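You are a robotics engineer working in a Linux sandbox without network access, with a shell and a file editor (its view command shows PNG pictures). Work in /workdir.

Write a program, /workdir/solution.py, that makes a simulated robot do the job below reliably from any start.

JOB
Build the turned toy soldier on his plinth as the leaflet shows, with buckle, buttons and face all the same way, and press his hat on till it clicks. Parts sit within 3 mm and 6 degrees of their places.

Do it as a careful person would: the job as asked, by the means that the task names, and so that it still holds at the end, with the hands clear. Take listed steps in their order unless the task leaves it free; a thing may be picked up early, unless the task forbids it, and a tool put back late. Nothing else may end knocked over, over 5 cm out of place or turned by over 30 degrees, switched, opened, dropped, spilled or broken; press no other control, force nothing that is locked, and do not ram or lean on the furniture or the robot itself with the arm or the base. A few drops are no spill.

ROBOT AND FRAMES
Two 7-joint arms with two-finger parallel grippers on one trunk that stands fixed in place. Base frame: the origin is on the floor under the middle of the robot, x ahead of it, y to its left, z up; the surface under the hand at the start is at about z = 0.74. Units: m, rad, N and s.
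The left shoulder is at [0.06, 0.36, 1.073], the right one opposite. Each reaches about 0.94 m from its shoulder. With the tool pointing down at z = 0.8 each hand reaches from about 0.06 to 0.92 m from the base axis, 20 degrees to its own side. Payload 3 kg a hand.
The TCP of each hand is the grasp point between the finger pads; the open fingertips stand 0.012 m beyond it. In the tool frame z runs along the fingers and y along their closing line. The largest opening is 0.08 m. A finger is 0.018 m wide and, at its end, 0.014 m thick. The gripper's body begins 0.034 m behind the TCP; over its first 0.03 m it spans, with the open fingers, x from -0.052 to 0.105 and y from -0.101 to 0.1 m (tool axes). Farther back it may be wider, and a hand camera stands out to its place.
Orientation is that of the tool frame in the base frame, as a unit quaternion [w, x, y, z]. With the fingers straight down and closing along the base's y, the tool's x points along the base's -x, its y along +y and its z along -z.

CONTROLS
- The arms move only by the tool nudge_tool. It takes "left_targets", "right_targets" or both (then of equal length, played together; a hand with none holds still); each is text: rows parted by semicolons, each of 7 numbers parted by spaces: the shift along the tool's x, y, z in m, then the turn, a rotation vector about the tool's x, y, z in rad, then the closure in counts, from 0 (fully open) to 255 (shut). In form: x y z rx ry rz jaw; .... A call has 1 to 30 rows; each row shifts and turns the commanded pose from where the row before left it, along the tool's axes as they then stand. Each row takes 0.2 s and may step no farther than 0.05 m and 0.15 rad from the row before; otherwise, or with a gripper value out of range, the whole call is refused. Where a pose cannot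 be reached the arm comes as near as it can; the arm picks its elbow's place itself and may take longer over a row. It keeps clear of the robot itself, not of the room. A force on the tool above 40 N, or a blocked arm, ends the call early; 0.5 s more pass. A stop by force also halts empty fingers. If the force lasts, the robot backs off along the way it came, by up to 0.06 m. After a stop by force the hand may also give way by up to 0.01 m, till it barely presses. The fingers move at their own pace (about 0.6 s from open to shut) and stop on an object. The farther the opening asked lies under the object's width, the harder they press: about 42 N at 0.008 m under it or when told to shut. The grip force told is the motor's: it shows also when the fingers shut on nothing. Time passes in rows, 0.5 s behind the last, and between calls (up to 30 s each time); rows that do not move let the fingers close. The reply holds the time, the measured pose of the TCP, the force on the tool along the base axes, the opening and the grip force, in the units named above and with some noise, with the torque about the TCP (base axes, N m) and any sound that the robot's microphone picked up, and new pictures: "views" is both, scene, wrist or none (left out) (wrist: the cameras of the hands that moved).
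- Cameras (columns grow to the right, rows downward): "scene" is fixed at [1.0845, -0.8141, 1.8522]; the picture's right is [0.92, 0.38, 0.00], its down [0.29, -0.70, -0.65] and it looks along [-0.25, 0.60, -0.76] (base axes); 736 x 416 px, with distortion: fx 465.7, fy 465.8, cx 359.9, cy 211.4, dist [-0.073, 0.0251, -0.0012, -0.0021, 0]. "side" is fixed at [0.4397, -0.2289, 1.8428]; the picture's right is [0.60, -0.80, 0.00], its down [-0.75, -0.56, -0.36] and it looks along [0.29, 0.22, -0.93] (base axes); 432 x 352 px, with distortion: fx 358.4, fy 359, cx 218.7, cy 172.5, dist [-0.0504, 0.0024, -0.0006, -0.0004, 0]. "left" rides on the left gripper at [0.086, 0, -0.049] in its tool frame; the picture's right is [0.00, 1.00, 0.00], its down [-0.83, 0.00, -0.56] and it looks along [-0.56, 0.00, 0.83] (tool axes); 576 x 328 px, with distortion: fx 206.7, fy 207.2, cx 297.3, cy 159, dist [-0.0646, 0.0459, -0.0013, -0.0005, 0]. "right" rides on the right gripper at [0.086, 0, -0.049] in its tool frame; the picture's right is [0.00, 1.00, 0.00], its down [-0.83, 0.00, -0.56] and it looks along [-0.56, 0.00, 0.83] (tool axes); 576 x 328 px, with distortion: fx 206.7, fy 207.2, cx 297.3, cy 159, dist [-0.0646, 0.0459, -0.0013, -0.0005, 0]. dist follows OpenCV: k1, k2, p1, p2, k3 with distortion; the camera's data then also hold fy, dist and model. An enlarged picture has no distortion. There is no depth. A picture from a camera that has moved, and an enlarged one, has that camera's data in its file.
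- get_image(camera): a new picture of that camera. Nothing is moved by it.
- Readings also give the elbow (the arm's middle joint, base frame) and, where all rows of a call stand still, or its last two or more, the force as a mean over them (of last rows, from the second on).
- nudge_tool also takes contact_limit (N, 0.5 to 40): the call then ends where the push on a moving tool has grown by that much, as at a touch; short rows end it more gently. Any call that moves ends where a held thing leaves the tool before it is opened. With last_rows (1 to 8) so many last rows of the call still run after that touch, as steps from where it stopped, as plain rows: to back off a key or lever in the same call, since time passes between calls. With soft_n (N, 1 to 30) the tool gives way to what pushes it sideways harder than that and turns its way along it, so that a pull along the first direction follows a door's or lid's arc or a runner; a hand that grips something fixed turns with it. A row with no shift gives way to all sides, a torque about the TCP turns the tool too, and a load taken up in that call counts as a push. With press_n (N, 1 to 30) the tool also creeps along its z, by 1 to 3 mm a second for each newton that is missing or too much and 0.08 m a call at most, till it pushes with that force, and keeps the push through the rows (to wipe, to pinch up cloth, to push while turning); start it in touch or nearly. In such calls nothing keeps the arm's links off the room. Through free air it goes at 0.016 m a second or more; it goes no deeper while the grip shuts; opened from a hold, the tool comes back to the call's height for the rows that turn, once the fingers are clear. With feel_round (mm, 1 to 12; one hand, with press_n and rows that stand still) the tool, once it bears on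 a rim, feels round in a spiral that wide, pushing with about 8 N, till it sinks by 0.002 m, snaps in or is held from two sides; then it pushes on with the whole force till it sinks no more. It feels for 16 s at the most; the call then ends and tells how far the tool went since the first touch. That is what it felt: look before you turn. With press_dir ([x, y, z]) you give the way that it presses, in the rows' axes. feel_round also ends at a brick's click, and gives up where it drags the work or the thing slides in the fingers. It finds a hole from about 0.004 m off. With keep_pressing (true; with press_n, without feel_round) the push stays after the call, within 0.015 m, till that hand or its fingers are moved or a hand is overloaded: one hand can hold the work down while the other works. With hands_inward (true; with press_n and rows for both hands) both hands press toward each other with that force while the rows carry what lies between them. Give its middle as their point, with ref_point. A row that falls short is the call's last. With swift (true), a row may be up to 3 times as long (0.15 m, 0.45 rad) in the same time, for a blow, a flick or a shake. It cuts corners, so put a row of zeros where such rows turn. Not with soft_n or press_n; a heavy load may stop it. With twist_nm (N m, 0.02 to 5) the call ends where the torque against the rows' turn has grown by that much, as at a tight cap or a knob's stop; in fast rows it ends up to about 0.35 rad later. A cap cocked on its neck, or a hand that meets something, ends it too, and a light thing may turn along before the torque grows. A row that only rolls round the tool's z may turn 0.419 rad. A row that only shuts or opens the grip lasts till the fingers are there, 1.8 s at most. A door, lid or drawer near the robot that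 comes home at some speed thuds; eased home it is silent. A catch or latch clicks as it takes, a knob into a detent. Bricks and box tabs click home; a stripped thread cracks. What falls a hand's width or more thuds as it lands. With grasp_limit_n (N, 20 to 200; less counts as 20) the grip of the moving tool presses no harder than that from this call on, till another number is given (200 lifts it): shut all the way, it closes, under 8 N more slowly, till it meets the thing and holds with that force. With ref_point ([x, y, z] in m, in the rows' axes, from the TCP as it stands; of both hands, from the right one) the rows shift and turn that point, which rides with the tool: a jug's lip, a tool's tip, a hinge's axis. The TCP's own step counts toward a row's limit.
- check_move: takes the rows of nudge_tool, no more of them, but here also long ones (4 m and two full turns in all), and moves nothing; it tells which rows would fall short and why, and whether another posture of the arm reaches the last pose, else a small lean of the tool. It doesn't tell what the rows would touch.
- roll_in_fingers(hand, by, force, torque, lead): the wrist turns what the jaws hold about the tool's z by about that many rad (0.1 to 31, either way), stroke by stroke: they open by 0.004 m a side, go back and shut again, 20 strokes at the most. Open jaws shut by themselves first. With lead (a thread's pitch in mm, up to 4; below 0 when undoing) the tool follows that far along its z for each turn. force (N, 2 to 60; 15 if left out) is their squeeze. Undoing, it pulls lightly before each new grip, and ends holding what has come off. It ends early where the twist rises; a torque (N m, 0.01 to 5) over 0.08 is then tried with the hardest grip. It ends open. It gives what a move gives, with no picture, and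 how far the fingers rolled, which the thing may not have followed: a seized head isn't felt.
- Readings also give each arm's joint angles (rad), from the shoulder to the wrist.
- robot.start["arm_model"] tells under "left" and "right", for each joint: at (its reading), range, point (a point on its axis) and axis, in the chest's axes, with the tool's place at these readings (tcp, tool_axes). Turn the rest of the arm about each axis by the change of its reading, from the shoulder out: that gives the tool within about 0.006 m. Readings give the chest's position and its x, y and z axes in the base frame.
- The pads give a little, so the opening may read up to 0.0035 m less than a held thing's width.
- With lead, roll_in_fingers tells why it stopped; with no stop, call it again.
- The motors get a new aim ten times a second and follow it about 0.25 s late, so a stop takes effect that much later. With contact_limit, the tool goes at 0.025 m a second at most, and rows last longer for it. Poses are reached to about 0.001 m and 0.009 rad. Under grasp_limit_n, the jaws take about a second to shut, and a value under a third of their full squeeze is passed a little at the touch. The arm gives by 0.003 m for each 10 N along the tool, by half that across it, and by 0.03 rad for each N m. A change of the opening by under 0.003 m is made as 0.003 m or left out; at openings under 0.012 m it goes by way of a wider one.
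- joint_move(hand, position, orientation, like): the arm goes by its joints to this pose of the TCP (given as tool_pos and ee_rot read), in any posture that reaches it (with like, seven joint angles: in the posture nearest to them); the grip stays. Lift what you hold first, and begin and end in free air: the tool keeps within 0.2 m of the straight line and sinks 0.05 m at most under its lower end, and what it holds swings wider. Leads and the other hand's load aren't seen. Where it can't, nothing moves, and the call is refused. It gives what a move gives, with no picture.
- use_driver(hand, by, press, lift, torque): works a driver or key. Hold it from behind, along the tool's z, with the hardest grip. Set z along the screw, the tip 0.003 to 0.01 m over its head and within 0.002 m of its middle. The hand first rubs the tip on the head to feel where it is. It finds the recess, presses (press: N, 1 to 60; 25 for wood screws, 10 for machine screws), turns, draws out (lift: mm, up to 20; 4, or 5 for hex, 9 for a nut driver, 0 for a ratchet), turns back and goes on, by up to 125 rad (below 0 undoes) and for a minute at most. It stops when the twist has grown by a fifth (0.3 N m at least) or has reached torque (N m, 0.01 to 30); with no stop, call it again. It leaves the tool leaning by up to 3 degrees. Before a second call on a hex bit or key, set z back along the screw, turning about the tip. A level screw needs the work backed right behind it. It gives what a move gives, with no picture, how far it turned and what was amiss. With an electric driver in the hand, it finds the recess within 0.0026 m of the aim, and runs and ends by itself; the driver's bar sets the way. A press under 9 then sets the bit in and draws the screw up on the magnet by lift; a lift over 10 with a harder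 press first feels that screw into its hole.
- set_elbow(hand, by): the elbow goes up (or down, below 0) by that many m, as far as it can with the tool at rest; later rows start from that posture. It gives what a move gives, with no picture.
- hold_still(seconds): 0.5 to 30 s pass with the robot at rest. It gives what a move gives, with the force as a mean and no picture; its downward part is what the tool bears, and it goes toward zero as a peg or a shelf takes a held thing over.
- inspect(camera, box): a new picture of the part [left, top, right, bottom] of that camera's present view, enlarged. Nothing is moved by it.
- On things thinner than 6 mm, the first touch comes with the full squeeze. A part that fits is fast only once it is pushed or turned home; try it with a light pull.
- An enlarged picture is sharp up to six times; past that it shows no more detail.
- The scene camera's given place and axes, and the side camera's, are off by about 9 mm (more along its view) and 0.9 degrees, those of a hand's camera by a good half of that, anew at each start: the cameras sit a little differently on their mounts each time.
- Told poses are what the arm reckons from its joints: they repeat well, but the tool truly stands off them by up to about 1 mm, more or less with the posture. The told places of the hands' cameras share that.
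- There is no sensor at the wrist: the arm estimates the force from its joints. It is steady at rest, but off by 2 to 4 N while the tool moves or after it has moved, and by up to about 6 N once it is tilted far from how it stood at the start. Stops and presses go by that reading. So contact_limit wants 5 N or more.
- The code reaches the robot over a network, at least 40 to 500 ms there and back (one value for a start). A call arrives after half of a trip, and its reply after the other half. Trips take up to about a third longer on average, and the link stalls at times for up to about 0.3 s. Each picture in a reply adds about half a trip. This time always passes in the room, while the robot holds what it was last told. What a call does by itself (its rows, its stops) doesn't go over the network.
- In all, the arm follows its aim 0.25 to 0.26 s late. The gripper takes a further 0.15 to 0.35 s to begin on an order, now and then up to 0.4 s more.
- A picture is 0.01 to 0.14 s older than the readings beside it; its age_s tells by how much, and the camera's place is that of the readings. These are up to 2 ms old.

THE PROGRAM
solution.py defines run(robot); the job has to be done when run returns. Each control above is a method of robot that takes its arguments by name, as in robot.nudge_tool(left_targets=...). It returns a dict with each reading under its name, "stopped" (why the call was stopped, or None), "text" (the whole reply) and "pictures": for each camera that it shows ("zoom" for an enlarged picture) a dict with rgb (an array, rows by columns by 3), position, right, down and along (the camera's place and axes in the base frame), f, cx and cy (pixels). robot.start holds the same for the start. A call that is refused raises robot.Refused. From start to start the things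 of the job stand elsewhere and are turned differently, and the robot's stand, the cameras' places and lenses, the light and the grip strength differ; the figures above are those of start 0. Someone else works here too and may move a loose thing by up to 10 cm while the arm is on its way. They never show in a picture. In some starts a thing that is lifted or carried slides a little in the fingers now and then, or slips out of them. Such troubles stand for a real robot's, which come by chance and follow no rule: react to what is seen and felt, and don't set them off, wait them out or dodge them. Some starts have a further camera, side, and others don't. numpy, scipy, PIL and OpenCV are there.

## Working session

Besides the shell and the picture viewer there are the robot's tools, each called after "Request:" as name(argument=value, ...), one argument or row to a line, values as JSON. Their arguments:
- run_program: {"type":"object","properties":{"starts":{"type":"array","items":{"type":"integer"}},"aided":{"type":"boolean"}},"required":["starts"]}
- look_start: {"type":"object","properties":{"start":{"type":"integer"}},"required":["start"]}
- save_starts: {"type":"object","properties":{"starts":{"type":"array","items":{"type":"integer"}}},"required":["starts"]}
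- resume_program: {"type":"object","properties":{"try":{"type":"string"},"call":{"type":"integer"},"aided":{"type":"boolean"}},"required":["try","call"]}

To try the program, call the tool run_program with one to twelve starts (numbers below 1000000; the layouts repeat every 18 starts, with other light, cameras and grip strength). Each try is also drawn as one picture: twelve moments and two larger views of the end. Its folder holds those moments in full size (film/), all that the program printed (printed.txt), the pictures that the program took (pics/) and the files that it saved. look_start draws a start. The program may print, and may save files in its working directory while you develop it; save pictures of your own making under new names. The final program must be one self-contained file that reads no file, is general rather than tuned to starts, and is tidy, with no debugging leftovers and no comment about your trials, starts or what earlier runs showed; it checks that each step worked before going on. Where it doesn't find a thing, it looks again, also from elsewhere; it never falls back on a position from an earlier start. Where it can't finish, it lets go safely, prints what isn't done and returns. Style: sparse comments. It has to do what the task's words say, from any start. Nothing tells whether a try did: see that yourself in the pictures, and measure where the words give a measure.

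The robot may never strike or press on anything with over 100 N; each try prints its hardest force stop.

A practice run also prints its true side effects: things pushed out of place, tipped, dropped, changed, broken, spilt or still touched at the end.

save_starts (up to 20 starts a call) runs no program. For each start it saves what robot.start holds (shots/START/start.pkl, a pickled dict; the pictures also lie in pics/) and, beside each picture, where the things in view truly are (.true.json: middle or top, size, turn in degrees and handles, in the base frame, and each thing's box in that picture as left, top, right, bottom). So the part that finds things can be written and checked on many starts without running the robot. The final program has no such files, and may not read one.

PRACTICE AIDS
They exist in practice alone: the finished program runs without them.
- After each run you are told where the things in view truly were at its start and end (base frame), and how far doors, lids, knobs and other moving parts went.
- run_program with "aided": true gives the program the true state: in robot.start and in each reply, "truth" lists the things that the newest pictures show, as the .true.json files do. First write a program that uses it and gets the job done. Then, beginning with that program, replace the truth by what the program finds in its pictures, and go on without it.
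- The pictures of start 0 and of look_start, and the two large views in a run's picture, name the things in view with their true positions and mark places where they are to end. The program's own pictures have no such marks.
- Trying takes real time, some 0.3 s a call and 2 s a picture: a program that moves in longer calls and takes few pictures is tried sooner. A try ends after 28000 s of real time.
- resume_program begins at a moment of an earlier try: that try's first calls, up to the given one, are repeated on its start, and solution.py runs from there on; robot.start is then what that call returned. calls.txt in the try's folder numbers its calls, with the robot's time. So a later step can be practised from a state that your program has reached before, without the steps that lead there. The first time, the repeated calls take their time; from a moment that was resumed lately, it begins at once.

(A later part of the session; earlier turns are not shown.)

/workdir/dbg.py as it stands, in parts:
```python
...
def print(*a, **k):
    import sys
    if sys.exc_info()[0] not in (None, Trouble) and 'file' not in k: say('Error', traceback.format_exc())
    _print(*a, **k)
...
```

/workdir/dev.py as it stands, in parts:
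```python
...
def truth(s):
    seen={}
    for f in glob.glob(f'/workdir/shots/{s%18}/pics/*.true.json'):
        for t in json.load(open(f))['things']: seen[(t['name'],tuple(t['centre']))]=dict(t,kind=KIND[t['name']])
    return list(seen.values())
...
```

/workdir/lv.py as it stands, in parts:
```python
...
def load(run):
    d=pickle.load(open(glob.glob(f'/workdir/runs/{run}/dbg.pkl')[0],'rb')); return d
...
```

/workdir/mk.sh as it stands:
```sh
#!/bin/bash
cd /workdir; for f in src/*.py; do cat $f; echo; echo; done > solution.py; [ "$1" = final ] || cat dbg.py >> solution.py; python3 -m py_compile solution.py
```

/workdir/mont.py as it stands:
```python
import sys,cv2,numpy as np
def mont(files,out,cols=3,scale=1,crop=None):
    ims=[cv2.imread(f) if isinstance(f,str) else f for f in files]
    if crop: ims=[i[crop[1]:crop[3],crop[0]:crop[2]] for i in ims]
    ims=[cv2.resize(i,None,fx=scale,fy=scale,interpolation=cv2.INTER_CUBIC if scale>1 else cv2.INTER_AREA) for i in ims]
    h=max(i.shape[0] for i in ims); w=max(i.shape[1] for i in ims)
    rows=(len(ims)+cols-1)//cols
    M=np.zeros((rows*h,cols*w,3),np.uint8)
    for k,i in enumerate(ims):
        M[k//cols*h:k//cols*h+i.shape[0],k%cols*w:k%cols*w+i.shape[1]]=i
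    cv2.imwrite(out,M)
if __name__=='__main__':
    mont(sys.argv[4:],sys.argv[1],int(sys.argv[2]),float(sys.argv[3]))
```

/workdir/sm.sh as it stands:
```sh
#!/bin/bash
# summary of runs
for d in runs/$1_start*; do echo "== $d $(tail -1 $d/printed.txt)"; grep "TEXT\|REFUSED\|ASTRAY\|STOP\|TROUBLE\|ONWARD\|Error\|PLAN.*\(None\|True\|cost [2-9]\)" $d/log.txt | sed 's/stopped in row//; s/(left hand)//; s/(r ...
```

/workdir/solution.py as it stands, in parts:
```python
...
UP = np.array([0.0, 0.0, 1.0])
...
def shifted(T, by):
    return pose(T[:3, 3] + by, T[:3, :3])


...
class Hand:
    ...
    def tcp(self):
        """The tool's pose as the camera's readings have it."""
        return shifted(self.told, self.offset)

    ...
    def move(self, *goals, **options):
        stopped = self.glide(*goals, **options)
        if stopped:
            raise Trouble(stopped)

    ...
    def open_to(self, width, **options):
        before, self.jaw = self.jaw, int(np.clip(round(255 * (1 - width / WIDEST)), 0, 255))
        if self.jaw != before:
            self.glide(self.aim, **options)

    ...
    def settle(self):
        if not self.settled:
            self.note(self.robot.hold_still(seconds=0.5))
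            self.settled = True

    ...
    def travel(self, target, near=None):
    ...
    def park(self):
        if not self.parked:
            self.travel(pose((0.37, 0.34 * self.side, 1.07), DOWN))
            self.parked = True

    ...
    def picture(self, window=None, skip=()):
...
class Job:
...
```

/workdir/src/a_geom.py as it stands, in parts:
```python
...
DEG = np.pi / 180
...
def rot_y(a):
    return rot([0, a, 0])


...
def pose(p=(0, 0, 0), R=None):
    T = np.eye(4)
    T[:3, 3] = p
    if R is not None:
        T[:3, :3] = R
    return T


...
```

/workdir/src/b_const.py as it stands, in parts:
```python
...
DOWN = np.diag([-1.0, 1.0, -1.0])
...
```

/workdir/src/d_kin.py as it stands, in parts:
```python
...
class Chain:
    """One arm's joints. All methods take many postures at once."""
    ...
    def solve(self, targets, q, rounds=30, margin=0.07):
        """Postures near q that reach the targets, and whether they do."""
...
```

Request:
run_program(
  starts=[74,76,78,79,81,83,86,87],
)

```text
start 74: the program ran to its end; ended at 864 s after 603 calls; force stops 0; side effects: ts skirt on the floor; picture: runs/026_start74/film.png
truly, at the start (base frame, m): dowelled plinth middle [0.724, -0.02, 0.787], turned -90.0 degrees; boot middle [0.641, 0.154, 0.762], turned -63.0 degrees; trouser leg middle [0.767, 0.341, 0.766], turned 116.0 degrees; boot middle [0.637, 0.235, 0.762], turned 149.0 degrees; trouser leg middle [0.638, 0.421, 0.757], turned -114.0 degrees; coat skirt middle [0.727, 0.163, 0.768], turned -87.0 degrees; belt middle [0.758, 0.273, 0.753], turned -115.0 degrees; buttoned chest middle [0.904, 0.244, 0.765], turned -95.0 degrees; shoulder yoke middle [0.855, 0.354, 0.76], turned -163.0 degrees;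 arm middle [0.93, -0.305, 0.748], turned -122.0 degrees; arm middle [0.857, -0.184, 0.755], turned -167.0 degrees; painted head middle [0.611, -0.177, 0.774], turned -41.0 degrees; hat brim middle [0.665, -0.393, 0.759], turned -90.0 degrees; plume middle [0.753, -0.327, 0.768], turned 81.0 degrees; tall hat middle [0.777, -0.377, 0.766], turned -114.0 degrees; soldier body board middle [0.74, 0.253, 0.744], turned -90.0 degrees
truly, at the end (base frame, m): dowelled plinth middle [0.723, -0.023, 0.787], turned -91.0 degrees; boot middle [0.723, -0.037, 0.775], turned -107.0 degrees; trouser leg middle [0.723, -0.037, 0.805], turned 125.0 degrees; boot middle [0.724, -0.009, 0.775], turned -131.0 degrees; trouser leg middle [0.723, -0.009, 0.805], turned 139.0 degrees; coat skirt middle [0.29, 0.159, 0.02], turned 13.0 degrees; belt middle [0.758, 0.273, 0.753], turned -115.0 degrees; buttoned chest middle [0.904, 0.244, 0.765], turned -95.0 degrees; shoulder yoke middle [0.855, 0.354, 0.76], turned -163.0 degrees; arm middle [0.93, -0.305, 0.748], turned -122.0 degrees; arm middle [0.857, -0.184, 0.755], turned -167.0 degrees; painted head middle [0.611, -0.177, 0.774], turned -41.0 degrees; hat brim middle [0.665, -0.393, 0.759], turned -90.0 degrees; plume middle [0.753, -0.327, 0.768], turned 81.0 degrees; tall hat middle [0.777, -0.377, 0.766], turned -114.0 degrees
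Looking again: the part has slipped out of the fingers
Looking again: no skirt is to be seen
Looking again: no skirt is to be seen
Looking again: no skirt is to be seen
Looking again: no skirt is to be seen
Looking again: no skirt is to be seen
Looking again: no skirt is to be seen
Looking again: no skirt is to be seen
Looking again: no skirt is to be seen
Looking again: no skirt is to be seen
Not built in: skirt, belt, chest, yoke, arm, arm, head, brim, hat, plume
done 4 clock 864 real 839 cpu 137 views 222

start 76: the program ran to its end; ended at 1159 s after 862 calls; force stops 0; side effects: none; picture: runs/026_start76/film.png
truly, at the start (base frame, m): dowelled plinth middle [0.728, 0.097, 0.787], turned 162.0 degrees; boot middle [0.698, 0.25, 0.762], turned 119.0 degrees; trouser leg middle [0.617, 0.378, 0.766], turned -5.0 degrees; boot middle [0.651, 0.527, 0.753], turned 110.0 degrees; trouser leg middle [0.622, 0.498, 0.751], turned -177.0 degrees; coat skirt middle [0.584, 0.246, 0.765], turned 151.0 degrees; belt middle [0.736, 0.402, 0.753], turned -4.0 degrees; buttoned chest middle [0.827, 0.229, 0.774], turned -37.0 degrees; shoulder yoke middle [0.818, 0.503, 0.757], turned 116.0 degrees; arm middle [0.874, -0.159, 0.757], turned 171.0 degrees; arm middle [0.854, -0.061, 0.754], turned 156.0 degrees; painted head middle [0.61, -0.365, 0.765], turned 139.0 degrees; hat brim middle [0.665, -0.293, 0.759], turned -90.0 degrees; plume middle [0.723, -0.387, 0.747], turned 117.0 degrees; tall hat middle [0.828, -0.33, 0.766], turned -81.0 degrees; soldier body board middle [0.734, 0.342, 0.744], turned -90.0 degrees
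truly, at the end (base frame, m): dowelled plinth middle [0.727, 0.096, 0.787], turned 162.0 degrees; boot middle [0.74, 0.092, 0.775], turned 119.0 degrees; trouser leg middle [0.74, 0.092, 0.805], turned -19.0 degrees; boot middle [0.714, 0.1, 0.775], turned -54.0 degrees; trouser leg middle [0.715, 0.1, 0.805], turned 170.0 degrees; coat skirt middle [0.727, 0.096, 0.841], turned 163.0 degrees; belt middle [0.728, 0.096, 0.844], turned -16.0 degrees; buttoned chest middle [0.727, 0.096, 0.874], turned -17.0 degrees; shoulder yoke middle [0.727, 0.096, 0.902], turned 164.0 degrees; arm middle [0.693, 0.106, 0.876], turned 144.0 degrees; arm middle [0.763, 0.086, 0.876], turned 153.0 degrees; painted head middle [0.728, 0.096, 0.925], turned -16.0 degrees; hat brim middle [0.727, 0.096, 0.936], turned -37.0 degrees; plume middle [0.728, 0.096, 0.98], turned 70.0 degrees; tall hat middle [0.728, 0.096, 0.956], turned -92.0 degrees
Looking again: the boot has moved
done 14 clock 1159 real 1203 cpu 166 views 214

start 78: the program ran to its end; ended at 1203 s after 723 calls; force stops 0; side effects: none; picture: runs/026_start78/film.png
truly, at the start (base frame, m): dowelled plinth middle [0.73, -0.081, 0.787], turned 126.0 degrees; boot middle [0.577, 0.147, 0.751], turned 94.0 degrees; trouser leg middle [0.774, 0.28, 0.766], turned 35.0 degrees; boot middle [0.644, 0.356, 0.753], turned -74.0 degrees; trouser leg middle [0.859, 0.244, 0.766], turned 1.0 degrees; coat skirt middle [0.652, 0.083, 0.768], turned -60.0 degrees; belt middle [0.743, 0.359, 0.744], turned 114.0 degrees; buttoned chest middle [0.862, 0.057, 0.77], turned -111.0 degrees; shoulder yoke middle [0.869, 0.341, 0.758], turned 94.0 degrees; arm middle [0.785, -0.256, 0.758], turned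 -150.0 degrees; arm middle [0.873, -0.246, 0.758], turned -178.0 degrees; painted head middle [0.687, -0.314, 0.774], turned -88.0 degrees; hat brim middle [0.683, -0.437, 0.759], turned -86.0 degrees; plume middle [0.71, -0.51, 0.759], turned -72.0 degrees; tall hat middle [0.755, -0.395, 0.766], turned 136.0 degrees; soldier body board middle [0.74, 0.203, 0.744], turned -90.0 degrees
truly, at the end (base frame, m): dowelled plinth middle [0.728, -0.081, 0.787], turned 126.0 degrees; boot middle [0.736, -0.092, 0.775], turned -2.0 degrees; trouser leg middle [0.72, -0.07, 0.805], turned -52.0 degrees; boot middle [0.72, -0.07, 0.775], turned 120.0 degrees; trouser leg middle [0.736, -0.092, 0.805], turned -47.0 degrees; coat skirt middle [0.727, -0.081, 0.841], turned -54.0 degrees; belt middle [0.728, -0.081, 0.844], turned -54.0 degrees; buttoned chest middle [0.728, -0.081, 0.874], turned -54.0 degrees; shoulder yoke middle [0.958, 0.346, 0.751], turned 82.0 degrees; arm middle [0.785, -0.256, 0.758], turned -150.0 degrees; arm middle [0.873, -0.246, 0.758], turned -178.0 degrees; painted head middle [0.687, -0.314, 0.774], turned -88.0 degrees; hat brim middle [0.683, -0.437, 0.759], turned -86.0 degrees; plume middle [0.71, -0.51, 0.759], turned -72.0 degrees; tall hat middle [0.755, -0.395, 0.766], turned 136.0 degrees
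Looking again: the yoke has moved
Looking again: no way to take the yoke
Looking again: no way to take the yoke
Looking again: no way to take the yoke
Looking again: no way to take the yoke
Looking again: no way to take the yoke
Looking again: no way to take the yoke
Looking again: no way to take the yoke
Looking again: no way to take the yoke
Looking again: no way to take the yoke
Not built in: yoke, arm, arm, head, brim, hat, plume
done 7 clock 1203 real 1060 cpu 161 views 230

start 79: the program ran to its end; ended at 1185 s after 905 calls; force stops 0; side effects: none; picture: runs/026_start79/film.png
truly, at the start (base frame, m): dowelled plinth middle [0.672, -0.037, 0.787], turned -156.0 degrees; boot middle [0.575, 0.382, 0.753], turned 3.0 degrees; trouser leg middle [0.644, 0.297, 0.766], turned -121.0 degrees; boot middle [0.757, 0.414, 0.751], turned 167.0 degrees; trouser leg middle [0.752, 0.309, 0.766], turned -108.0 degrees; coat skirt middle [0.607, 0.217, 0.767], turned -168.0 degrees; belt middle [0.682, 0.396, 0.752], turned -82.0 degrees; buttoned chest middle [0.85, 0.11, 0.771], turned -140.0 degrees; shoulder yoke middle [0.863, 0.301, 0.76], turned -178.0 degrees; arm middle [0.908, -0.303, 0.748], turned 140.0 degrees; arm middle [0.828, -0.185, 0.757], turned -71.0 degrees; painted head middle [0.609, -0.226, 0.774], turned -123.0 degrees; hat brim middle [0.665, -0.393, 0.759], turned -90.0 degrees; plume middle [0.801, -0.461, 0.759], turned 161.0 degrees; tall hat middle [0.778, -0.362, 0.766], turned 97.0 degrees; soldier body board middle [0.747, 0.26, 0.744], turned -94.0 degrees
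truly, at the end (base frame, m): dowelled plinth middle [0.673, -0.036, 0.787], turned -156.0 degrees; boot middle [0.661, -0.041, 0.775], turned -127.0 degrees; trouser leg middle [0.661, -0.041, 0.805], turned -176.0 degrees; boot middle [0.686, -0.03, 0.775], turned 32.0 degrees; trouser leg middle [0.686, -0.03, 0.805], turned -163.0 degrees; coat skirt middle [0.673, -0.036, 0.841], turned -155.0 degrees; belt middle [0.673, -0.036, 0.844], turned -155.0 degrees; buttoned chest middle [0.674, -0.036, 0.874], turned -156.0 degrees; shoulder yoke middle [0.674, -0.036, 0.902], turned -156.0 degrees; arm middle [0.708, -0.021, 0.876], turned -169.0 degrees; arm middle [0.641, -0.051, 0.876], turned -175.0 degrees; painted head middle [0.673, -0.037, 0.925], turned -157.0 degrees; hat brim middle [0.673, -0.037, 0.936], turned -30.0 degrees; plume middle [0.674, -0.037, 0.98], turned 172.0 degrees; tall hat middle [0.673, -0.037, 0.956], turned 149.0 degrees
Looking again: the part has slipped out of the fingers
Looking again: the boot is not where it was
done 14 clock 1185 real 1230 cpu 170 views 229

start 81: the program ran to its end; ended at 1270 s after 879 calls; force stops 0; side effects: none; picture: runs/026_start81/film.png
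truly, at the start (base frame, m): dowelled plinth middle [0.76, 0.068, 0.787], turned -28.0 degrees; boot middle [0.578, 0.413, 0.753], turned 68.0 degrees; trouser leg middle [0.632, 0.453, 0.766], turned -15.0 degrees; boot middle [0.714, 0.383, 0.762], turned 45.0 degrees; trouser leg middle [0.787, 0.507, 0.757], turned -113.0 degrees; coat skirt middle [0.75, 0.245, 0.768], turned 139.0 degrees; belt middle [0.648, 0.375, 0.753], turned 113.0 degrees; buttoned chest middle [0.863, 0.234, 0.774], turned 139.0 degrees; shoulder yoke middle [0.866, 0.388, 0.76], turned -59.0 degrees; arm middle [0.925, -0.215, 0.748], turned -160.0 degrees; arm middle [0.788, -0.072, 0.748], turned -72.0 degrees; painted head middle [0.633, -0.274, 0.774], turned 122.0 degrees; hat brim middle [0.661, -0.341, 0.759], turned -81.0 degrees; plume middle [0.737, -0.349, 0.768], turned -150.0 degrees; tall hat middle [0.745, -0.249, 0.766], turned 54.0 degrees; soldier head board middle [0.721, -0.245, 0.758], turned -81.0 degrees
truly, at the end (base frame, m): dowelled plinth middle [0.76, 0.068, 0.787], turned -28.0 degrees; boot middle [0.748, 0.074, 0.775], turned 40.0 degrees; trouser leg middle [0.772, 0.061, 0.805], turned -101.0 degrees; boot middle [0.772, 0.062, 0.775], turned 130.0 degrees; trouser leg middle [0.748, 0.074, 0.805], turned 162.0 degrees; coat skirt middle [0.76, 0.067, 0.841], turned 152.0 degrees; belt middle [0.76, 0.067, 0.844], turned -28.0 degrees; buttoned chest middle [0.76, 0.067, 0.874], turned -28.0 degrees; shoulder yoke middle [0.76, 0.067, 0.902], turned -27.0 degrees; arm middle [0.727, 0.083, 0.876], turned -129.0 degrees; arm middle [0.793, 0.051, 0.876], turned -17.0 degrees; painted head middle [0.759, 0.067, 0.925], turned -26.0 degrees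; hat brim middle [0.759, 0.066, 0.936], turned -2.0 degrees; plume middle [0.759, 0.067, 0.98], turned -71.0 degrees; tall hat middle [0.759, 0.067, 0.956], turned 102.0 degrees
Looking again: the part has slipped out of the fingers
done 14 clock 1270 real 1307 cpu 157 views 215

start 83: the program ran to its end; ended at 1081 s after 772 calls; force stops 0; side effects: none; picture: runs/026_start83/film.png
truly, at the start (base frame, m): dowelled plinth middle [0.674, -0.078, 0.787], turned -53.0 degrees; boot middle [0.576, 0.126, 0.751], turned -89.0 degrees; trouser leg middle [0.738, 0.34, 0.751], turned 171.0 degrees; boot middle [0.639, 0.371, 0.753], turned -163.0 degrees; trouser leg middle [0.67, 0.24, 0.766], turned 14.0 degrees; coat skirt middle [0.7, 0.098, 0.768], turned 108.0 degrees; belt middle [0.614, 0.252, 0.753], turned -92.0 degrees; buttoned chest middle [0.844, 0.132, 0.774], turned -105.0 degrees; shoulder yoke middle [0.858, 0.234, 0.76], turned -107.0 degrees; arm middle [0.794, -0.217, 0.754], turned 20.0 degrees; arm middle [0.779, -0.299, 0.757], turned -93.0 degrees; painted head middle [0.584, -0.382, 0.77], turned -98.0 degrees; hat brim middle [0.665, -0.443, 0.759], turned -90.0 degrees; plume middle [0.768, -0.382, 0.768], turned -7.0 degrees; tall hat middle [0.694, -0.515, 0.757], turned -90.0 degrees; soldier body board middle [0.73, 0.193, 0.744], turned -93.0 degrees
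truly, at the end (base frame, m): dowelled plinth middle [0.673, -0.077, 0.787], turned -52.0 degrees; boot middle [0.682, -0.087, 0.775], turned -45.0 degrees; trouser leg middle [0.664, -0.066, 0.805], turned 136.0 degrees; boot middle [0.665, -0.066, 0.775], turned -26.0 degrees; trouser leg middle [0.681, -0.087, 0.805], turned -40.0 degrees; coat skirt middle [0.673, -0.077, 0.841], turned 129.0 degrees; belt middle [0.673, -0.078, 0.844], turned -51.0 degrees; buttoned chest middle [0.673, -0.078, 0.874], turned -51.0 degrees; shoulder yoke middle [0.673, -0.078, 0.902], turned -50.0 degrees; arm middle [0.697, -0.106, 0.876], turned -148.0 degrees; arm middle [0.65, -0.05, 0.876], turned 173.0 degrees; painted head middle [0.673, -0.077, 0.925], turned -49.0 degrees; hat brim middle [0.673, -0.077, 0.936], turned -21.0 degrees; plume middle [0.673, -0.077, 0.98], turned 2.0 degrees; tall hat middle [0.673, -0.077, 0.956], turned -81.0 degrees
done 14 clock 1081 real 1172 cpu 156 views 196

start 86: the program ran to its end; ended at 1291 s after 869 calls; force stops 0; side effects: none; picture: runs/026_start86/film.png
truly, at the start (base frame, m): dowelled plinth middle [0.703, 0.0, 0.787], turned -109.0 degrees; boot middle [0.612, 0.114, 0.753], turned 117.0 degrees; trouser leg middle [0.66, 0.363, 0.766], turned -84.0 degrees; boot middle [0.632, 0.286, 0.762], turned 171.0 degrees; trouser leg middle [0.726, 0.392, 0.766], turned -116.0 degrees; coat skirt middle [0.73, 0.132, 0.765], turned 112.0 degrees; belt middle [0.699, 0.264, 0.753], turned 33.0 degrees; buttoned chest middle [0.867, 0.188, 0.774], turned -80.0 degrees; shoulder yoke middle [0.858, 0.291, 0.76], turned 30.0 degrees; arm middle [0.844, -0.192, 0.757], turned 80.0 degrees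; arm middle [0.923, -0.423, 0.752], turned 75.0 degrees; painted head middle [0.57, -0.163, 0.765], turned 152.0 degrees; hat brim middle [0.675, -0.393, 0.759], turned -94.0 degrees; plume middle [0.757, -0.368, 0.768], turned -131.0 degrees; tall hat middle [0.7, -0.322, 0.766], turned 168.0 degrees; soldier body board middle [0.752, 0.272, 0.744], turned -94.0 degrees
truly, at the end (base frame, m): dowelled plinth middle [0.701, 0.001, 0.787], turned -111.0 degrees; boot middle [0.696, -0.011, 0.775], turned 87.0 degrees; trouser leg middle [0.696, -0.011, 0.805], turned -40.0 degrees; boot middle [0.706, 0.014, 0.775], turned -108.0 degrees; trouser leg middle [0.705, 0.014, 0.805], turned 151.0 degrees; coat skirt middle [0.701, 0.002, 0.841], turned 69.0 degrees; belt middle [0.701, 0.002, 0.844], turned -111.0 degrees; buttoned chest middle [0.701, 0.001, 0.874], turned -111.0 degrees; shoulder yoke middle [0.701, 0.002, 0.902], turned 68.0 degrees; arm middle [0.715, 0.036, 0.876], turned 68.0 degrees; arm middle [0.687, -0.032, 0.876], turned -135.0 degrees; painted head middle [0.701, 0.002, 0.925], turned -112.0 degrees; hat brim middle [0.701, 0.002, 0.936], turned -87.0 degrees; plume middle [0.702, 0.002, 0.98], turned -107.0 degrees; tall hat middle [0.701, 0.002, 0.956], turned 174.0 degrees
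Looking again: the leg is not where it was
done 14 clock 1291 real 1289 cpu 157 views 210

start 87: the program ran to its end; ended at 1342 s after 835 calls; force stops 0; side effects: none; picture: runs/026_start87/film.png
truly, at the start (base frame, m): dowelled plinth middle [0.719, 0.031, 0.787], turned 142.0 degrees; boot middle [0.712, 0.262, 0.762], turned 133.0 degrees; trouser leg middle [0.662, 0.447, 0.751], turned -173.0 degrees; boot middle [0.645, 0.281, 0.762], turned -61.0 degrees; trouser leg middle [0.792, 0.285, 0.766], turned -143.0 degrees; coat skirt middle [0.753, 0.183, 0.768], turned 74.0 degrees; belt middle [0.74, 0.378, 0.753], turned 94.0 degrees; buttoned chest middle [0.838, 0.184, 0.774], turned 98.0 degrees; shoulder yoke middle [0.616, 0.421, 0.76], turned 87.0 degrees; arm middle [0.885, -0.352, 0.758], turned 173.0 degrees; arm middle [0.8, -0.173, 0.758], turned 97.0 degrees; painted head middle [0.567, -0.116, 0.765], turned 45.0 degrees; hat brim middle [0.681, -0.362, 0.759], turned -92.0 degrees; plume middle [0.808, -0.363, 0.768], turned 107.0 degrees; tall hat middle [0.754, -0.395, 0.766], turned -175.0 degrees; soldier body board middle [0.747, 0.294, 0.744], turned -89.0 degrees
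truly, at the end (base frame, m): dowelled plinth middle [0.719, 0.028, 0.787], turned 141.0 degrees; boot middle [0.729, 0.02, 0.775], turned -146.0 degrees; trouser leg middle [0.709, 0.036, 0.805], turned -89.0 degrees; boot middle [0.709, 0.037, 0.775], turned 58.0 degrees; trouser leg middle [0.73, 0.02, 0.805], turned 143.0 degrees; coat skirt middle [0.719, 0.028, 0.841], turned -38.0 degrees; belt middle [0.719, 0.028, 0.844], turned -38.0 degrees; buttoned chest middle [0.719, 0.028, 0.874], turned -38.0 degrees; shoulder yoke middle [0.719, 0.028, 0.902], turned -38.0 degrees; arm middle [0.69, 0.05, 0.876], turned 73.0 degrees; arm middle [0.747, 0.006, 0.876], turned -163.0 degrees; painted head middle [0.719, 0.028, 0.925], turned -38.0 degrees; hat brim middle [0.719, 0.027, 0.936], turned -84.0 degrees; plume middle [0.719, 0.028, 0.98], turned 159.0 degrees; tall hat middle [0.719, 0.028, 0.956], turned -140.0 degrees
done 14 clock 1342 real 1361 cpu 164 views 204
```

```bash
cd /workdir; ./sm.sh 026 | sed 's/ASTRAY[^|]*|/A|/g' | cut -c1-900; grep -h FACE runs/026*/log.txt | tr '\n' ' '; sed -n '/do_step skirt/,/regain/p' runs/026_start74/log.txt | head -32 | cut -c1-200
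```

```text
== runs/026_start74 done 4 clock 864 real 839 cpu 137 views 222
 415.4 ONWARD (np.float64(0.04347397899381211), array([722.6, -23.7, 823.2]))| 418.7 STOP left 4 : the held thing left the tool; the commanded pose is now the | 418.7 TROUBLE the part has slipped out of the fingers| 419.9 TEXT heard: thud| 465.3 TROUBLE no skirt is to be seen| 475.2 A| 486.7 A| 512.0 TROUBLE no skirt is to be seen| 561.0 TROUBLE no skirt is to be seen| 612.9 TROUBLE no skirt is to be seen| 624.6 A| 660.0 TROUBLE no skirt is to be seen| 705.2 TROUBLE no skirt is to be seen| 758.6 TROUBLE no skirt is to be seen| 770.3 A| 806.0 TROUBLE no skirt is to be seen| 853.7 TROUBLE no skirt is to be seen|
== runs/026_start76 done 14 clock 1159 real 1203 cpu 166 views 214
 147.3 TROUBLE the boot has moved| 661.6 PLAN right arm None| 661.6 PLAN left arm None| 661.6 PLAN right arm cost 3.31 rough True w 13 open 20 | 766.5 PLAN right arm None| 766.5 PLAN left arm None| 766.5 PLAN right arm cost 4.59 rough True w 72 open 80 |1067.6 TEXT heard: snap|1076.6 A|
== runs/026_start78 done 7 clock 1203 real 1060 cpu 161 views 230
 95.2 PLAN left boot cost 2.06 rough False w 24 open 31 | 107.5 A| 679.3 TROUBLE the yoke has moved| 732.6 A| 737.0 PLAN left yoke None| 737.0 PLAN right yoke None| 737.0 PLAN left yoke None| 737.0 TROUBLE no way to take the yoke| 793.7 PLAN left yoke None| 793.7 PLAN right yoke None| 793.7 PLAN left yoke None| 793.7 TROUBLE no way to take the yoke| 847.9 PLAN left yoke None| 847.9 PLAN right yoke None| 847.9 PLAN left yoke None| 847.9 TROUBLE no way to take the yoke| 903.6 A| 908.0 PLAN left yoke None| 908.0 PLAN right yoke None| 908.0 PLAN left yoke None| 908.0 TROUBLE no way to take the yoke| 921.4 A| 964.4 PLAN left yoke None| 964.4 PLAN right yoke None| 964.4 PLAN left yoke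 None| 964.4 TROUBLE no way to take the yoke|1018.7 PLAN left yoke None|1018.7 PLAN right yoke None|1018.7 PLAN left yoke None|1018.7 TROUBLE no way to take the yoke|1079.4 PLAN left yoke None|1079.4 PLAN right yo
== runs/026_start79 done 14 clock 1185 real 1230 cpu 170 views 229
 166.5 A| 170.7 STOP left stopped : the held thing left the tool; the commanded pose is now the measured | 170.7 TEXT heard: thud| 170.7 TROUBLE the part has slipped out of the fingers| 206.4 TROUBLE the boot is not where it was| 211.5 A| 220.6 A| 405.3 STOP left 8 touch| 461.9 ONWARD (np.float64(0.043473054336446826), array([673.4, -34.7, 823.2]))| 500.9 PLAN left belt None| 500.9 PLAN left belt cost 2.17 rough True w 49 open 59 | 812.9 PLAN right arm None| 812.9 PLAN right arm cost 5.00 rough True w 13 open 26 |1100.7 STOP right 15 touch|1100.7 TEXT heard: snap|1150.1 ONWARD (np.float64(0.13402579380544083), array([672.7, -37.6, 962.1]))|
== runs/026_start81 done 14 clock 1270 real 1307 cpu 157 views 215
 178.5 A| 179.8 STOP left stopped : the held thing left the tool; the commanded pose is now the measured | 179.8 TROUBLE the part has slipped out of the fingers| 545.5 ONWARD (np.float64(0.08212808766727207), array([759.7, 68.3, 840.5]))| 588.7 A| 650.1 ONWARD (np.float64(0.04356129874347258), array([760. , 67.8, 850.1]))| 760.3 PLAN right arm cost 2.28 rough False w 21 open 28 | 760.3 PLAN left arm None| 790.5 REFUSED it found no way there; nothing moved right [-0.03, 0.95, 0.11, 0.63, -0.3, 0.82, -2.6| 790.5 REFUSED it found no way there; nothing moved right [-0.03, 0.95, 0.11, 0.63, -0.3, 0.82, -2.6| 793.5 REFUSED it found no way there; nothing moved right [-0.02, 1.01, 0.22, 0.67, 0.0, 0.92, -1.94| 796.4 REFUSED it found no way there; nothing moved right [-0.01, 1.03, 0.33, 0.77, 0.31, 0.99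, -1.1| 849.3 PLAN right arm None| 849.3 PLAN left arm None| 849.3 PLAN right arm cost 5.37 rou
== runs/026_start83 done 14 clock 1081 real 1172 cpu 156 views 196
 275.7 STOP left 9 touch| 996.4 STOP right 15 touch| 996.4 TEXT heard: snap|
== runs/026_start86 done 14 clock 1291 real 1289 cpu 157 views 210
 233.2 TROUBLE the leg is not where it was| 723.1 PLAN right arm None| 723.1 PLAN right arm cost 3.56 rough True w 13 open 20 | 781.3 PLAN right arm None| 781.3 PLAN right arm cost 4.75 rough True w 13 open 20 |1195.1 TEXT heard: snap|
== runs/026_start87 done 14 clock 1342 real 1361 cpu 164 views 204
 144.7 STOP left 9 touch| 146.6 STOP left 4 touch| 166.8 STOP left 9 touch| 735.1 ONWARD (np.float64(0.05972226688217977), array([718.9, 27.2, 891.5]))| 883.1 PLAN right arm None| 883.1 PLAN right arm cost 3.13 rough True w 21 open 28 |1225.7 STOP right 16 touch|1225.7 TEXT heard: snap|1295.4 ONWARD (np.float64(0.1723024002388756), array([720.1, 28.3, 961.1]))|
1087.4   FACE 1.1 1120.5   FACE -1.6 1186.8   FACE 2.1 1008.9   FACE 2.4 1215.9   FACE -0.9 1249.4   FACE -0.3  365.3 do_step skirt
 365.3 study skirt
 368.7   pin 54 skirt [70] 0.87 [726.9 161.9 768.5] tilt 0.1 yaw 92.9
 376.2   pin 55 skirt [70, 71] 0.86 [726.8 162.2 768.6] tilt 0.1 yaw 92.9
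 376.2 PLAN left skirt cost 1.07 rough False w 56 open 63 toolz [0.0, -0.0, -1.0] -> [0.0, -0.0, -1.0] end [722.6 -23.3 823.5]
 376.2 grasp skirt
 382.1   open 63 -> 62.9
 385.5   measure 56 skirt [72] 0.92 d [-0.1 -0.1  0.8] r [-0.   0.1  0. ]
 385.5   measure 57 skirt [72] 0.92 d [ 0. -0.  0.] r [0. 0. 0.]
 387.7   glide {'step': 0.005, 'contact_limit': 9} tcp [727.7 162.4 783.9] miss d [0.9 0.3 0.3] r [0.1 0.1 0.1] F [-1.9  1.2  1. ] w 62.9
 391.0   homed [-0.4  0.2  0. ] F [-1.8  0.9 -0.1]
 392.7   glide {'step': 0.003, 'contact_limit': 7} tcp [726.1 162.4 768.4] miss d [-0.   0.  -0.4] r [0.1 0.1 0.1] F [-0.1  2.2  1.7] w 62.9
 394.4   glide {'step': 0.0012, 'contact_limit': 7} tcp [727.  162.3 763.9] miss d [ 0.2  0.3 -0. ] r [ 0.1 -0.1  0.1] F [-1.1 -0.5  0.5] w 62.9
 395.5   measure 58 skirt [72, 73] 0.90 d [ 0.1  0.2 -0.2] r [-0.  0.  0.]
 395.5   measure 59 skirt [73] 0.89 d [ 0.1  0.1 -0.1] r [ 0. -0. -0.]
 397.6   open 0 -> 54.6
 400.6 build_in skirt
 401.7   held 60 skirt [74] 0.93 d [ 0.1  0.  -0.1] r [0.1 0.1 0. ]
 401.7   route 2 0.2s True [[727.0, 163.0, 794.0], [726.0, 126.0, 888.0], [722.0, -23.0, 865.0]]
 404.8 locate_guide skirt
 411.2   measure 61 soldier [75, 76] 0.72 d [ 0.  -0.4 -0.3] r [0.2 0.  0.3]
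 411.2   measure 62 soldier [75, 76] 0.69 d [-0.   0.1 -0. ] r [ 0.   0.1 -0.2]
 415.4   held 63 skirt [77] 0.90 d [ 0.  -0.   3.6] r [-0.1 -0.1  1.4]
 415.4 ONWARD (np.float64(0.04347397899381211), array([722.6, -23.7, 823.2]))
 417.4 locate_guide skirt
 418.7   STOP left stopped in row 4 (left hand): the held thing left the tool; the commanded pose is now the 
 418.7 TROUBLE the part has slipped out of the fingers
 418.7 regain
 465.3 do_step skirt
 465.3 TROUBLE no skirt is to be seen
 465.3 regain
 512.0 do_step skirt
```

```bash
cd /workdir; sed -n '/do_step yoke/,$p' runs/026_start78/log.txt | head -60 | cut -c1-200 | grep -v ASTRAY
```

```text
 660.1 do_step yoke
 660.1 study yoke
 665.4   pin 93 yoke [101] 0.91 [869.2 341.3 759. ] tilt 9.8 yaw 94.3
 672.0   pin 94 yoke [101, 102] 0.91 [869.5 341.5 758.8] tilt 9.8 yaw 94.3
 672.0 PLAN left yoke cost 0.48 rough False w 8 open 15 toolz [0.17, -0.35, -0.92] -> [0.34, -0.05, -0.94] end [728.  -81.1 891.8]
 672.0 grasp yoke
 676.6   open 15 -> 14.8
 679.3   measure 95 yoke [103] 0.08 d [-0.1 -0.1 -0.1] r [-0. -0.  0.]
 679.3   measure 96 yoke [103] 0.08 d [-0.1 -0.  -0.1] r [-0.  -0.   0.1]
 679.3   measure 97 yoke [103] 0.08 d [-0. -0. -0.] r [ 0. -0. -0.]
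 679.3 TROUBLE the yoke has moved
 679.3 regain
 679.3 free_hands
 681.2   open 15 -> 14.8
 681.2 survey
 681.2 scan
 709.3 find_plinth
 709.3 take_stock
 709.3   wall 0.5800000000000013 
      leaflet 0.82 [1018.2  -77.7  863.9] tilt 2 
      plinth 1.00 [728.4 -81.  787.4] tilt 0 
      hat 0.63 [ 756.1 -395.7  765. ] tilt 2 
      brim 0.64 [ 681.8 -435.3  764.9] tilt 1 
      head 0.81 [ 687.5 -313.4  777.6] tilt 0 
      arm 0.87 [ 785.8 -256.3  757.3] tilt 86 
      arm 0.74 [ 874.1 -245.6  757. ] tilt 86 
      plume 0.61 [ 707.9 -507.7  765.8] tilt 2 
      head board 0.71 [ 751.6 -346.1  758.6] tilt 0 
      body board 0.89 [740.5 203.5 744.4] tilt 0 
      yoke 0.90 [960.6 347.4 749.9] tilt 1
 709.3 do_step yoke
 709.3 study yoke
 728.6   pin 98 yoke [116] 0.93 [959.1 346.1 751.9] tilt 0.4 yaw 82.6
 737.0   pin 99 yoke [116, 117] 0.83 [959.1 346.1 752.1] tilt 0.4 yaw 82.5
 737.0 PLAN left yoke None
 737.0 PLAN right yoke None
 737.0 shift yoke
 737.0 PLAN left yoke None
 737.0 TROUBLE no way to take the yoke
 737.0 regain
 737.0 free_hands
 740.3 survey
 740.3 scan
 768.4 find_plinth
 768.4 take_stock
 768.4   wall 0.5800000000000013 
      leaflet 0.82 [1018.2  -77.7  863.9] tilt 2 
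      plinth 1.00 [728.4 -81.  787.4] tilt 0 
      hat 0.63 [ 756.1 -395.7  765. ] tilt 2 
      brim 0.64 [ 681.8 -435.3  764.9] tilt 1 
      head 0.81 [ 687.5 -313.4  777.6] tilt 0 
      arm 0.87 [ 785.8 -256.3  757.3] tilt 86 
      arm 0.74 [ 874.1 -245.6  757. ] tilt 86 
      plume 0.61 [ 707.9 -507.7  765.8] tilt 2 
      yoke 0.83 [959.1 346.1 751.6] tilt 0 
      head board 0.62 [ 751.6 -346.   758.9] tilt 0 
      body board 0.83 [740.6 203.6 744.3] tilt 0
 768.4 do_step yoke
 768.4 study yoke
```

```bash
cd /workdir; cat > t16.py <<'EOF'
import glob,re,numpy as np
for f in sorted(glob.glob('runs/0[12]*/log.txt')):
    t0=None; out=[]; kind='?'; last=''; n=0; tot=0
    for l in open(f):
        w=l.split()
        try: t=float(w[0])
        except: continue
        if len(w)<2: continue
        if w[1]=='grasp': kind=w[2]
        if w[1:3]==['open','0']: t0=t; n+=1
        if w[1] in('build_in','locate_guide','start_on','push_home','set_down'): last=w[1]
        if w[1]=='let_go' and t0: tot+=t-t0
        if w[1]=='held':
            d=[float(x) for x in re.findall(r'-?\d+\.\d*',l.split(' d ')[1])]
            if np.linalg.norm(d[:3])>2 or np.linalg.norm(d[3:])>4: out.append(f'slide #{n} {kind} {t-t0:.0f}s {d[:3]} r{np.linalg.norm(d[3:]):.0f}')
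        if 'left the tool' in l and 'STOP' in l: out.append(f'SLIP #{n} {kind} {t-t0:.0f}s {last}')
    if out: print(f[5:-8],f'n{n}',*out,sep=' | ')
EOF
python3 t16.py
```

```text
016_start11 | n14 | SLIP #6 belt 17s locate_guide
016_start5 | n19 | SLIP #2 boot 8s start_on | SLIP #3 boot 3s start_on | SLIP #13 arm 3s set_down
017_start4 | n17 | SLIP #15 hat 6s start_on
017_start9 | n21 | SLIP #4 leg 6s start_on | SLIP #8 chest 8s start_on | SLIP #11 chest 8s start_on | SLIP #17 head 7s start_on
019_start12 | n16 | slide #2 boot 30s [0.0, 0.0, 0.4] r5 | SLIP #10 arm 6s set_down | slide #14 brim 19s [1.0, -0.0, 0.3] r6
019_start13 | n17 | slide #3 leg 4s [-7.2, -0.2, -0.1] r1 | slide #12 arm 4s [-0.2, -0.2, 1.4] r5 | slide #16 plume 4s [1.0, -0.6, -0.4] r8 | SLIP #16 plume 8s build_in
019_start14 | n19 | slide #1 boot 18s [0.4, -0.0, 2.2] r5 | SLIP #3 leg 7s build_in | SLIP #6 skirt 3s push_home | slide #9 chest 4s [3.2, 0.4, 8.6] r1 | slide #9 chest 18s [0.3, 0.1, 2.7] r4 | SLIP #15 head 3s push_home
019_start15 | n11 | slide #1 boot 20s [2.3, -0.1, 1.2] r1 | slide #4 leg 22s [0.7, 0.2, 3.2] r1 | slide #5 skirt 19s [-0.8, 0.2, 3.1] r2 | slide #6 belt 20s [0.3, -0.1, 3.1] r3 | slide #9 yoke 20s [0.5, -0.1, 1.0] r7 | SLIP #11 arm 3s push_home
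019_start17 | n17 | slide #1 boot 21s [-7.8, 0.2, 9.4] r4 | slide #7 chest 4s [5.2, 0.2, 30.5] r2 | SLIP #10 arm 3s push_home | SLIP #14 brim 7s build_in
020_start37 | n6 | SLIP #3 leg 6s build_in | slide #4 leg 4s [1.0, 0.1, -1.3] r6
020_start40 | n6 | slide #2 boot 4s [1.6, -0.1, 1.5] r1 | SLIP #3 leg 3s push_home | slide #5 leg 4s [2.5, 0.1, 6.1] r5
020_start44 | n6 | slide #5 leg 4s [3.3, 0.1, -0.7] r3
021_start54 | n16 | slide #1 boot 20s [1.2, -0.2, 1.2] r7 | slide #5 leg 26s [-0.8, -0.1, 8.9] r8 | slide #9 yoke 22s [-0.0, 0.1, 1.2] r4 | slide #10 arm 24s [-2.6, -0.1, 1.7] r1
021_start55 | n17 | slide #17 plume 5s [-0.8, -0.4, -0.6] r6 | slide #17 plume 26s [2.5, -0.0, -2.0] r5
021_start62 | n18 | slide #3 boot 19s [-3.8, -0.1, 1.9] r1 | SLIP #7 belt 20s locate_guide | slide #10 yoke 19s [0.7, 0.1, 3.4] r0 | slide #14 arm 21s [-1.9, -0.1, 0.7] r2 | slide #16 brim 18s [0.8, 0.0, 3.9] r1
026_start74 | n5 | slide #5 skirt 18s [0.0, -0.0, 3.6] r1 | SLIP #5 skirt 21s locate_guide
026_start79 | n17 | SLIP #2 boot 8s build_in | slide #6 skirt 16s [-0.1, 0.1, 0.9] r6 | slide #17 plume 4s [-0.1, 0.5, 0.3] r5
026_start81 | n16 | slide #1 boot 20s [-0.2, -0.1, 2.2] r0 | SLIP #2 boot 9s build_in | slide #7 belt 20s [0.5, -0.1, 0.2] r7 | slide #15 hat 4s [0.3, -0.0, -0.1] r5 | slide #16 plume 27s [1.7, -0.1, -1.2] r3
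026_start86 | n16 | slide #16 plume 26s [-0.4, -0.0, 0.7] r6
026_start87 | n15 | slide #8 yoke 21s [0.1, -0.0, 0.7] r5 | slide #11 arm 4s [0.8, 0.3, -2.0] r0 | slide #15 plume 4s [-0.1, 0.6, 0.3] r6
```

```bash
cd /workdir; python3 - <<'EOF'
from dev import *
for t in truth(0): print(t['kind'],t['centre'],t['yaw'])
s=pickle.load(open('shots/0/start.pkl','rb'))
m=s['arm_model']['left']; print(np.array(m['range'])); print(np.array(m['point'])); print(np.array(m['axis']), m['at'], m['tcp'])
ch=Chain(m,pose(s['chest position'],np.array(s['chest axes']).T))
for es in (0.45,0.3,0.15,0.0):
    ELBOW_STRAIGHTEST=es
    import dev; dev.ELBOW_STRAIGHTEST=es
    row=[]
    for pitch in (0,20,30,45,55,65,75):
        xs=np.arange(.8,1.02,.002); T=np.array([pose((x,.36,.765),rot_y(-pitch*DEG)@DOWN) for x in xs])
        q,ok=ch.solve(T,np.tile([0,1.2,0,.7,0,.5,0],(len(xs),1)),100)
        row.append((pitch,round(xs[ok].max()-.06,3),q[ok][-1].round(2)[[1,3,5]].tolist()))
    print(es,*row)
EOF
```

```text
plinth [0.694, 0.064, 0.787] 148.0
boot [0.618, 0.276, 0.762] -117.0
leg [0.615, 0.342, 0.766] 70.0
boot [0.633, 0.473, 0.753] 121.0
leg [0.82, 0.458, 0.751] 0.0
skirt [0.747, 0.203, 0.768] -88.0
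belt [0.759, 0.39, 0.753] -120.0
chest [0.889, 0.418, 0.77] 75.0
yoke [0.734, 0.46, 0.751] -169.0
arm [0.895, -0.366, 0.749] 145.0
arm [0.795, -0.172, 0.758] -146.0
head [0.652, -0.212, 0.774] 152.0
brim [0.657, -0.343, 0.759] -93.0
plume [0.82, -0.3, 0.768] 102.0
hat [0.757, -0.383, 0.766] 172.0
head board [0.736, -0.261, 0.758] -93.0
[[-2.86  2.86]
 [-1.73  1.73]
 [-2.86  2.86]
 [ 0.1   3.04]
 [-2.86  2.86]
 [-0.58  3.12]
 [-3.65  2.08]]
[[ 0.06  0.36  0.  ]
 [ 0.06  0.36  0.  ]
 [-0.02  0.37  0.31]
 [ 0.06  0.35  0.33]
 [ 0.41  0.26  0.17]
 [ 0.41  0.26  0.17]
 [ 0.49  0.24  0.06]]
[[ 0.    0.   -1.  ]
 [ 0.13  0.99  0.  ]
 [ 0.24 -0.03 -0.97]
 [ 0.27  0.96  0.03]
 [-0.78  0.2   0.59]
 [ 0.24  0.97  0.  ]
 [-0.   -0.    1.  ]] [0.1316, -0.2433, 0.14102, 2.44224, 0.04119, 0.94003, 0.244] [0.4945, 0.2369, -0.0402]Traceback (most recent call last):
  File "<stdin>", line 13, in <module>
    return umr_maximum(a, axis, None, out, keepdims, initial, where)
ValueError: zero-size array to reduction operation maximum which has no identity
```

```bash
cd /workdir; cat > /tmp/r.py <<'EOF'
from dev import *
import dev
s=pickle.load(open('shots/0/start.pkl','rb'))
m=s['arm_model']['left']
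ch=Chain(m,pose(s['chest position'],np.array(s['chest axes']).T))
for es in (0.45,0.35,0.25,0.1):
    dev.ELBOW_STRAIGHTEST=es
    row=[]
    for pitch in (0,20,30,45,55,65,75):
        xs=np.arange(.7,1.02,.002); T=np.array([pose((x,.36,.765),rot_y(-pitch*DEG)@DOWN) for x in xs])
        q,ok=ch.solve(T,np.tile([0,1.0,0,.9,0,.5,0],(len(xs),1)),100)
        row.append((pitch,float(round(xs[ok].max()-.06,3)),q[ok][-1].round(2)[[1,3,5]].tolist()) if ok.any() else None)
    print(es,*row)
EOF
PYTHONPATH=. python3 /tmp/r.py
```

```text
Traceback (most recent call last):
  File "/tmp/r.py", line 1, in <module>
    from dev import *
  File "/workdir/dev.py", line 2, in <module>
    for _f in sorted(glob.glob('/workdir/src/*.py')): exec(compile(open(_f).read(),_f,'exec'))
                                                      ~~~~^^^^^^^^^^^^^^^^^^^^^^^^^^^^^^^^^^^^
  File "/workdir/src/a_geom.py", line 7, in <module>
    import cv2
ModuleNotFoundError: No module named 'cv2'
```

```bash
cd /workdir; cp /tmp/r.py r1.py; python3 r1.py
```

```text
0.45 (0, 0.8, [1.43, 0.52, 1.19]) (20, 0.858, [1.49, 0.52, 0.79]) (30, 0.876, [1.48, 0.61, 0.53]) (45, 0.892, [1.6, 0.52, 0.23]) (55, 0.89, [1.66, 0.52, 0.0]) (65, 0.876, [1.66, 0.63, -0.28]) None
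0.35 (0, 0.8, [1.44, 0.5, 1.2]) (20, 0.858, [1.49, 0.52, 0.79]) (30, 0.878, [1.56, 0.47, 0.59]) (45, 0.892, [1.61, 0.5, 0.24]) (55, 0.89, [1.66, 0.52, 0.0]) (65, 0.876, [1.66, 0.63, -0.28]) None
0.25 (0, 0.8, [1.44, 0.5, 1.2]) (20, 0.858, [1.49, 0.52, 0.79]) (30, 0.878, [1.56, 0.47, 0.59]) (45, 0.892, [1.61, 0.5, 0.24]) (55, 0.89, [1.66, 0.52, 0.0]) (65, 0.876, [1.66, 0.63, -0.28]) None
0.1 (0, 0.8, [1.44, 0.5, 1.2]) (20, 0.858, [1.49, 0.52, 0.79]) (30, 0.878, [1.56, 0.47, 0.59]) (45, 0.892, [1.61, 0.5, 0.24]) (55, 0.89, [1.66, 0.52, 0.0]) (65, 0.876, [1.66, 0.63, -0.28]) None
```

```bash
cd /workdir; ./mk.sh; cat >> solution.py <<'EOF'
def _run(robot):
    job = Job(robot); job.room.top = np.array([(.53,.6),(.53,-.6),(1,-.6),(1,.6)])
    for h, (x, y) in zip(job.hands, ((0.565, 0.14), (0.565, -0.07))):
        for o in job.hands: o.park()
        h.open_to(0.06)
        h.travel(pose((x, y, 0.93), DOWN)); h.move(pose((x, y, 0.765), DOWN), step=0.01)
        h.picture(); h.move(pose((x, y, 0.756), DOWN), step=0.002)
        out = []
        for k in range(12):
            h.move(shifted(h.aim, -0.0008 * UP)); h.settle()
            out.append(f'{h.aim[2,3]*1e3:.1f}/{h.tcp[2,3]*1e3:.1f}:{h.force[2]:.0f}')
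            if h.force[2] > 12: break
        print(h.name, h.offset * 1e3, *out)
        h.move(pose((x, y, 0.93), DOWN), step=0.01)
EOF
python3 -m py_compile solution.py
```

```text
(no output)
```

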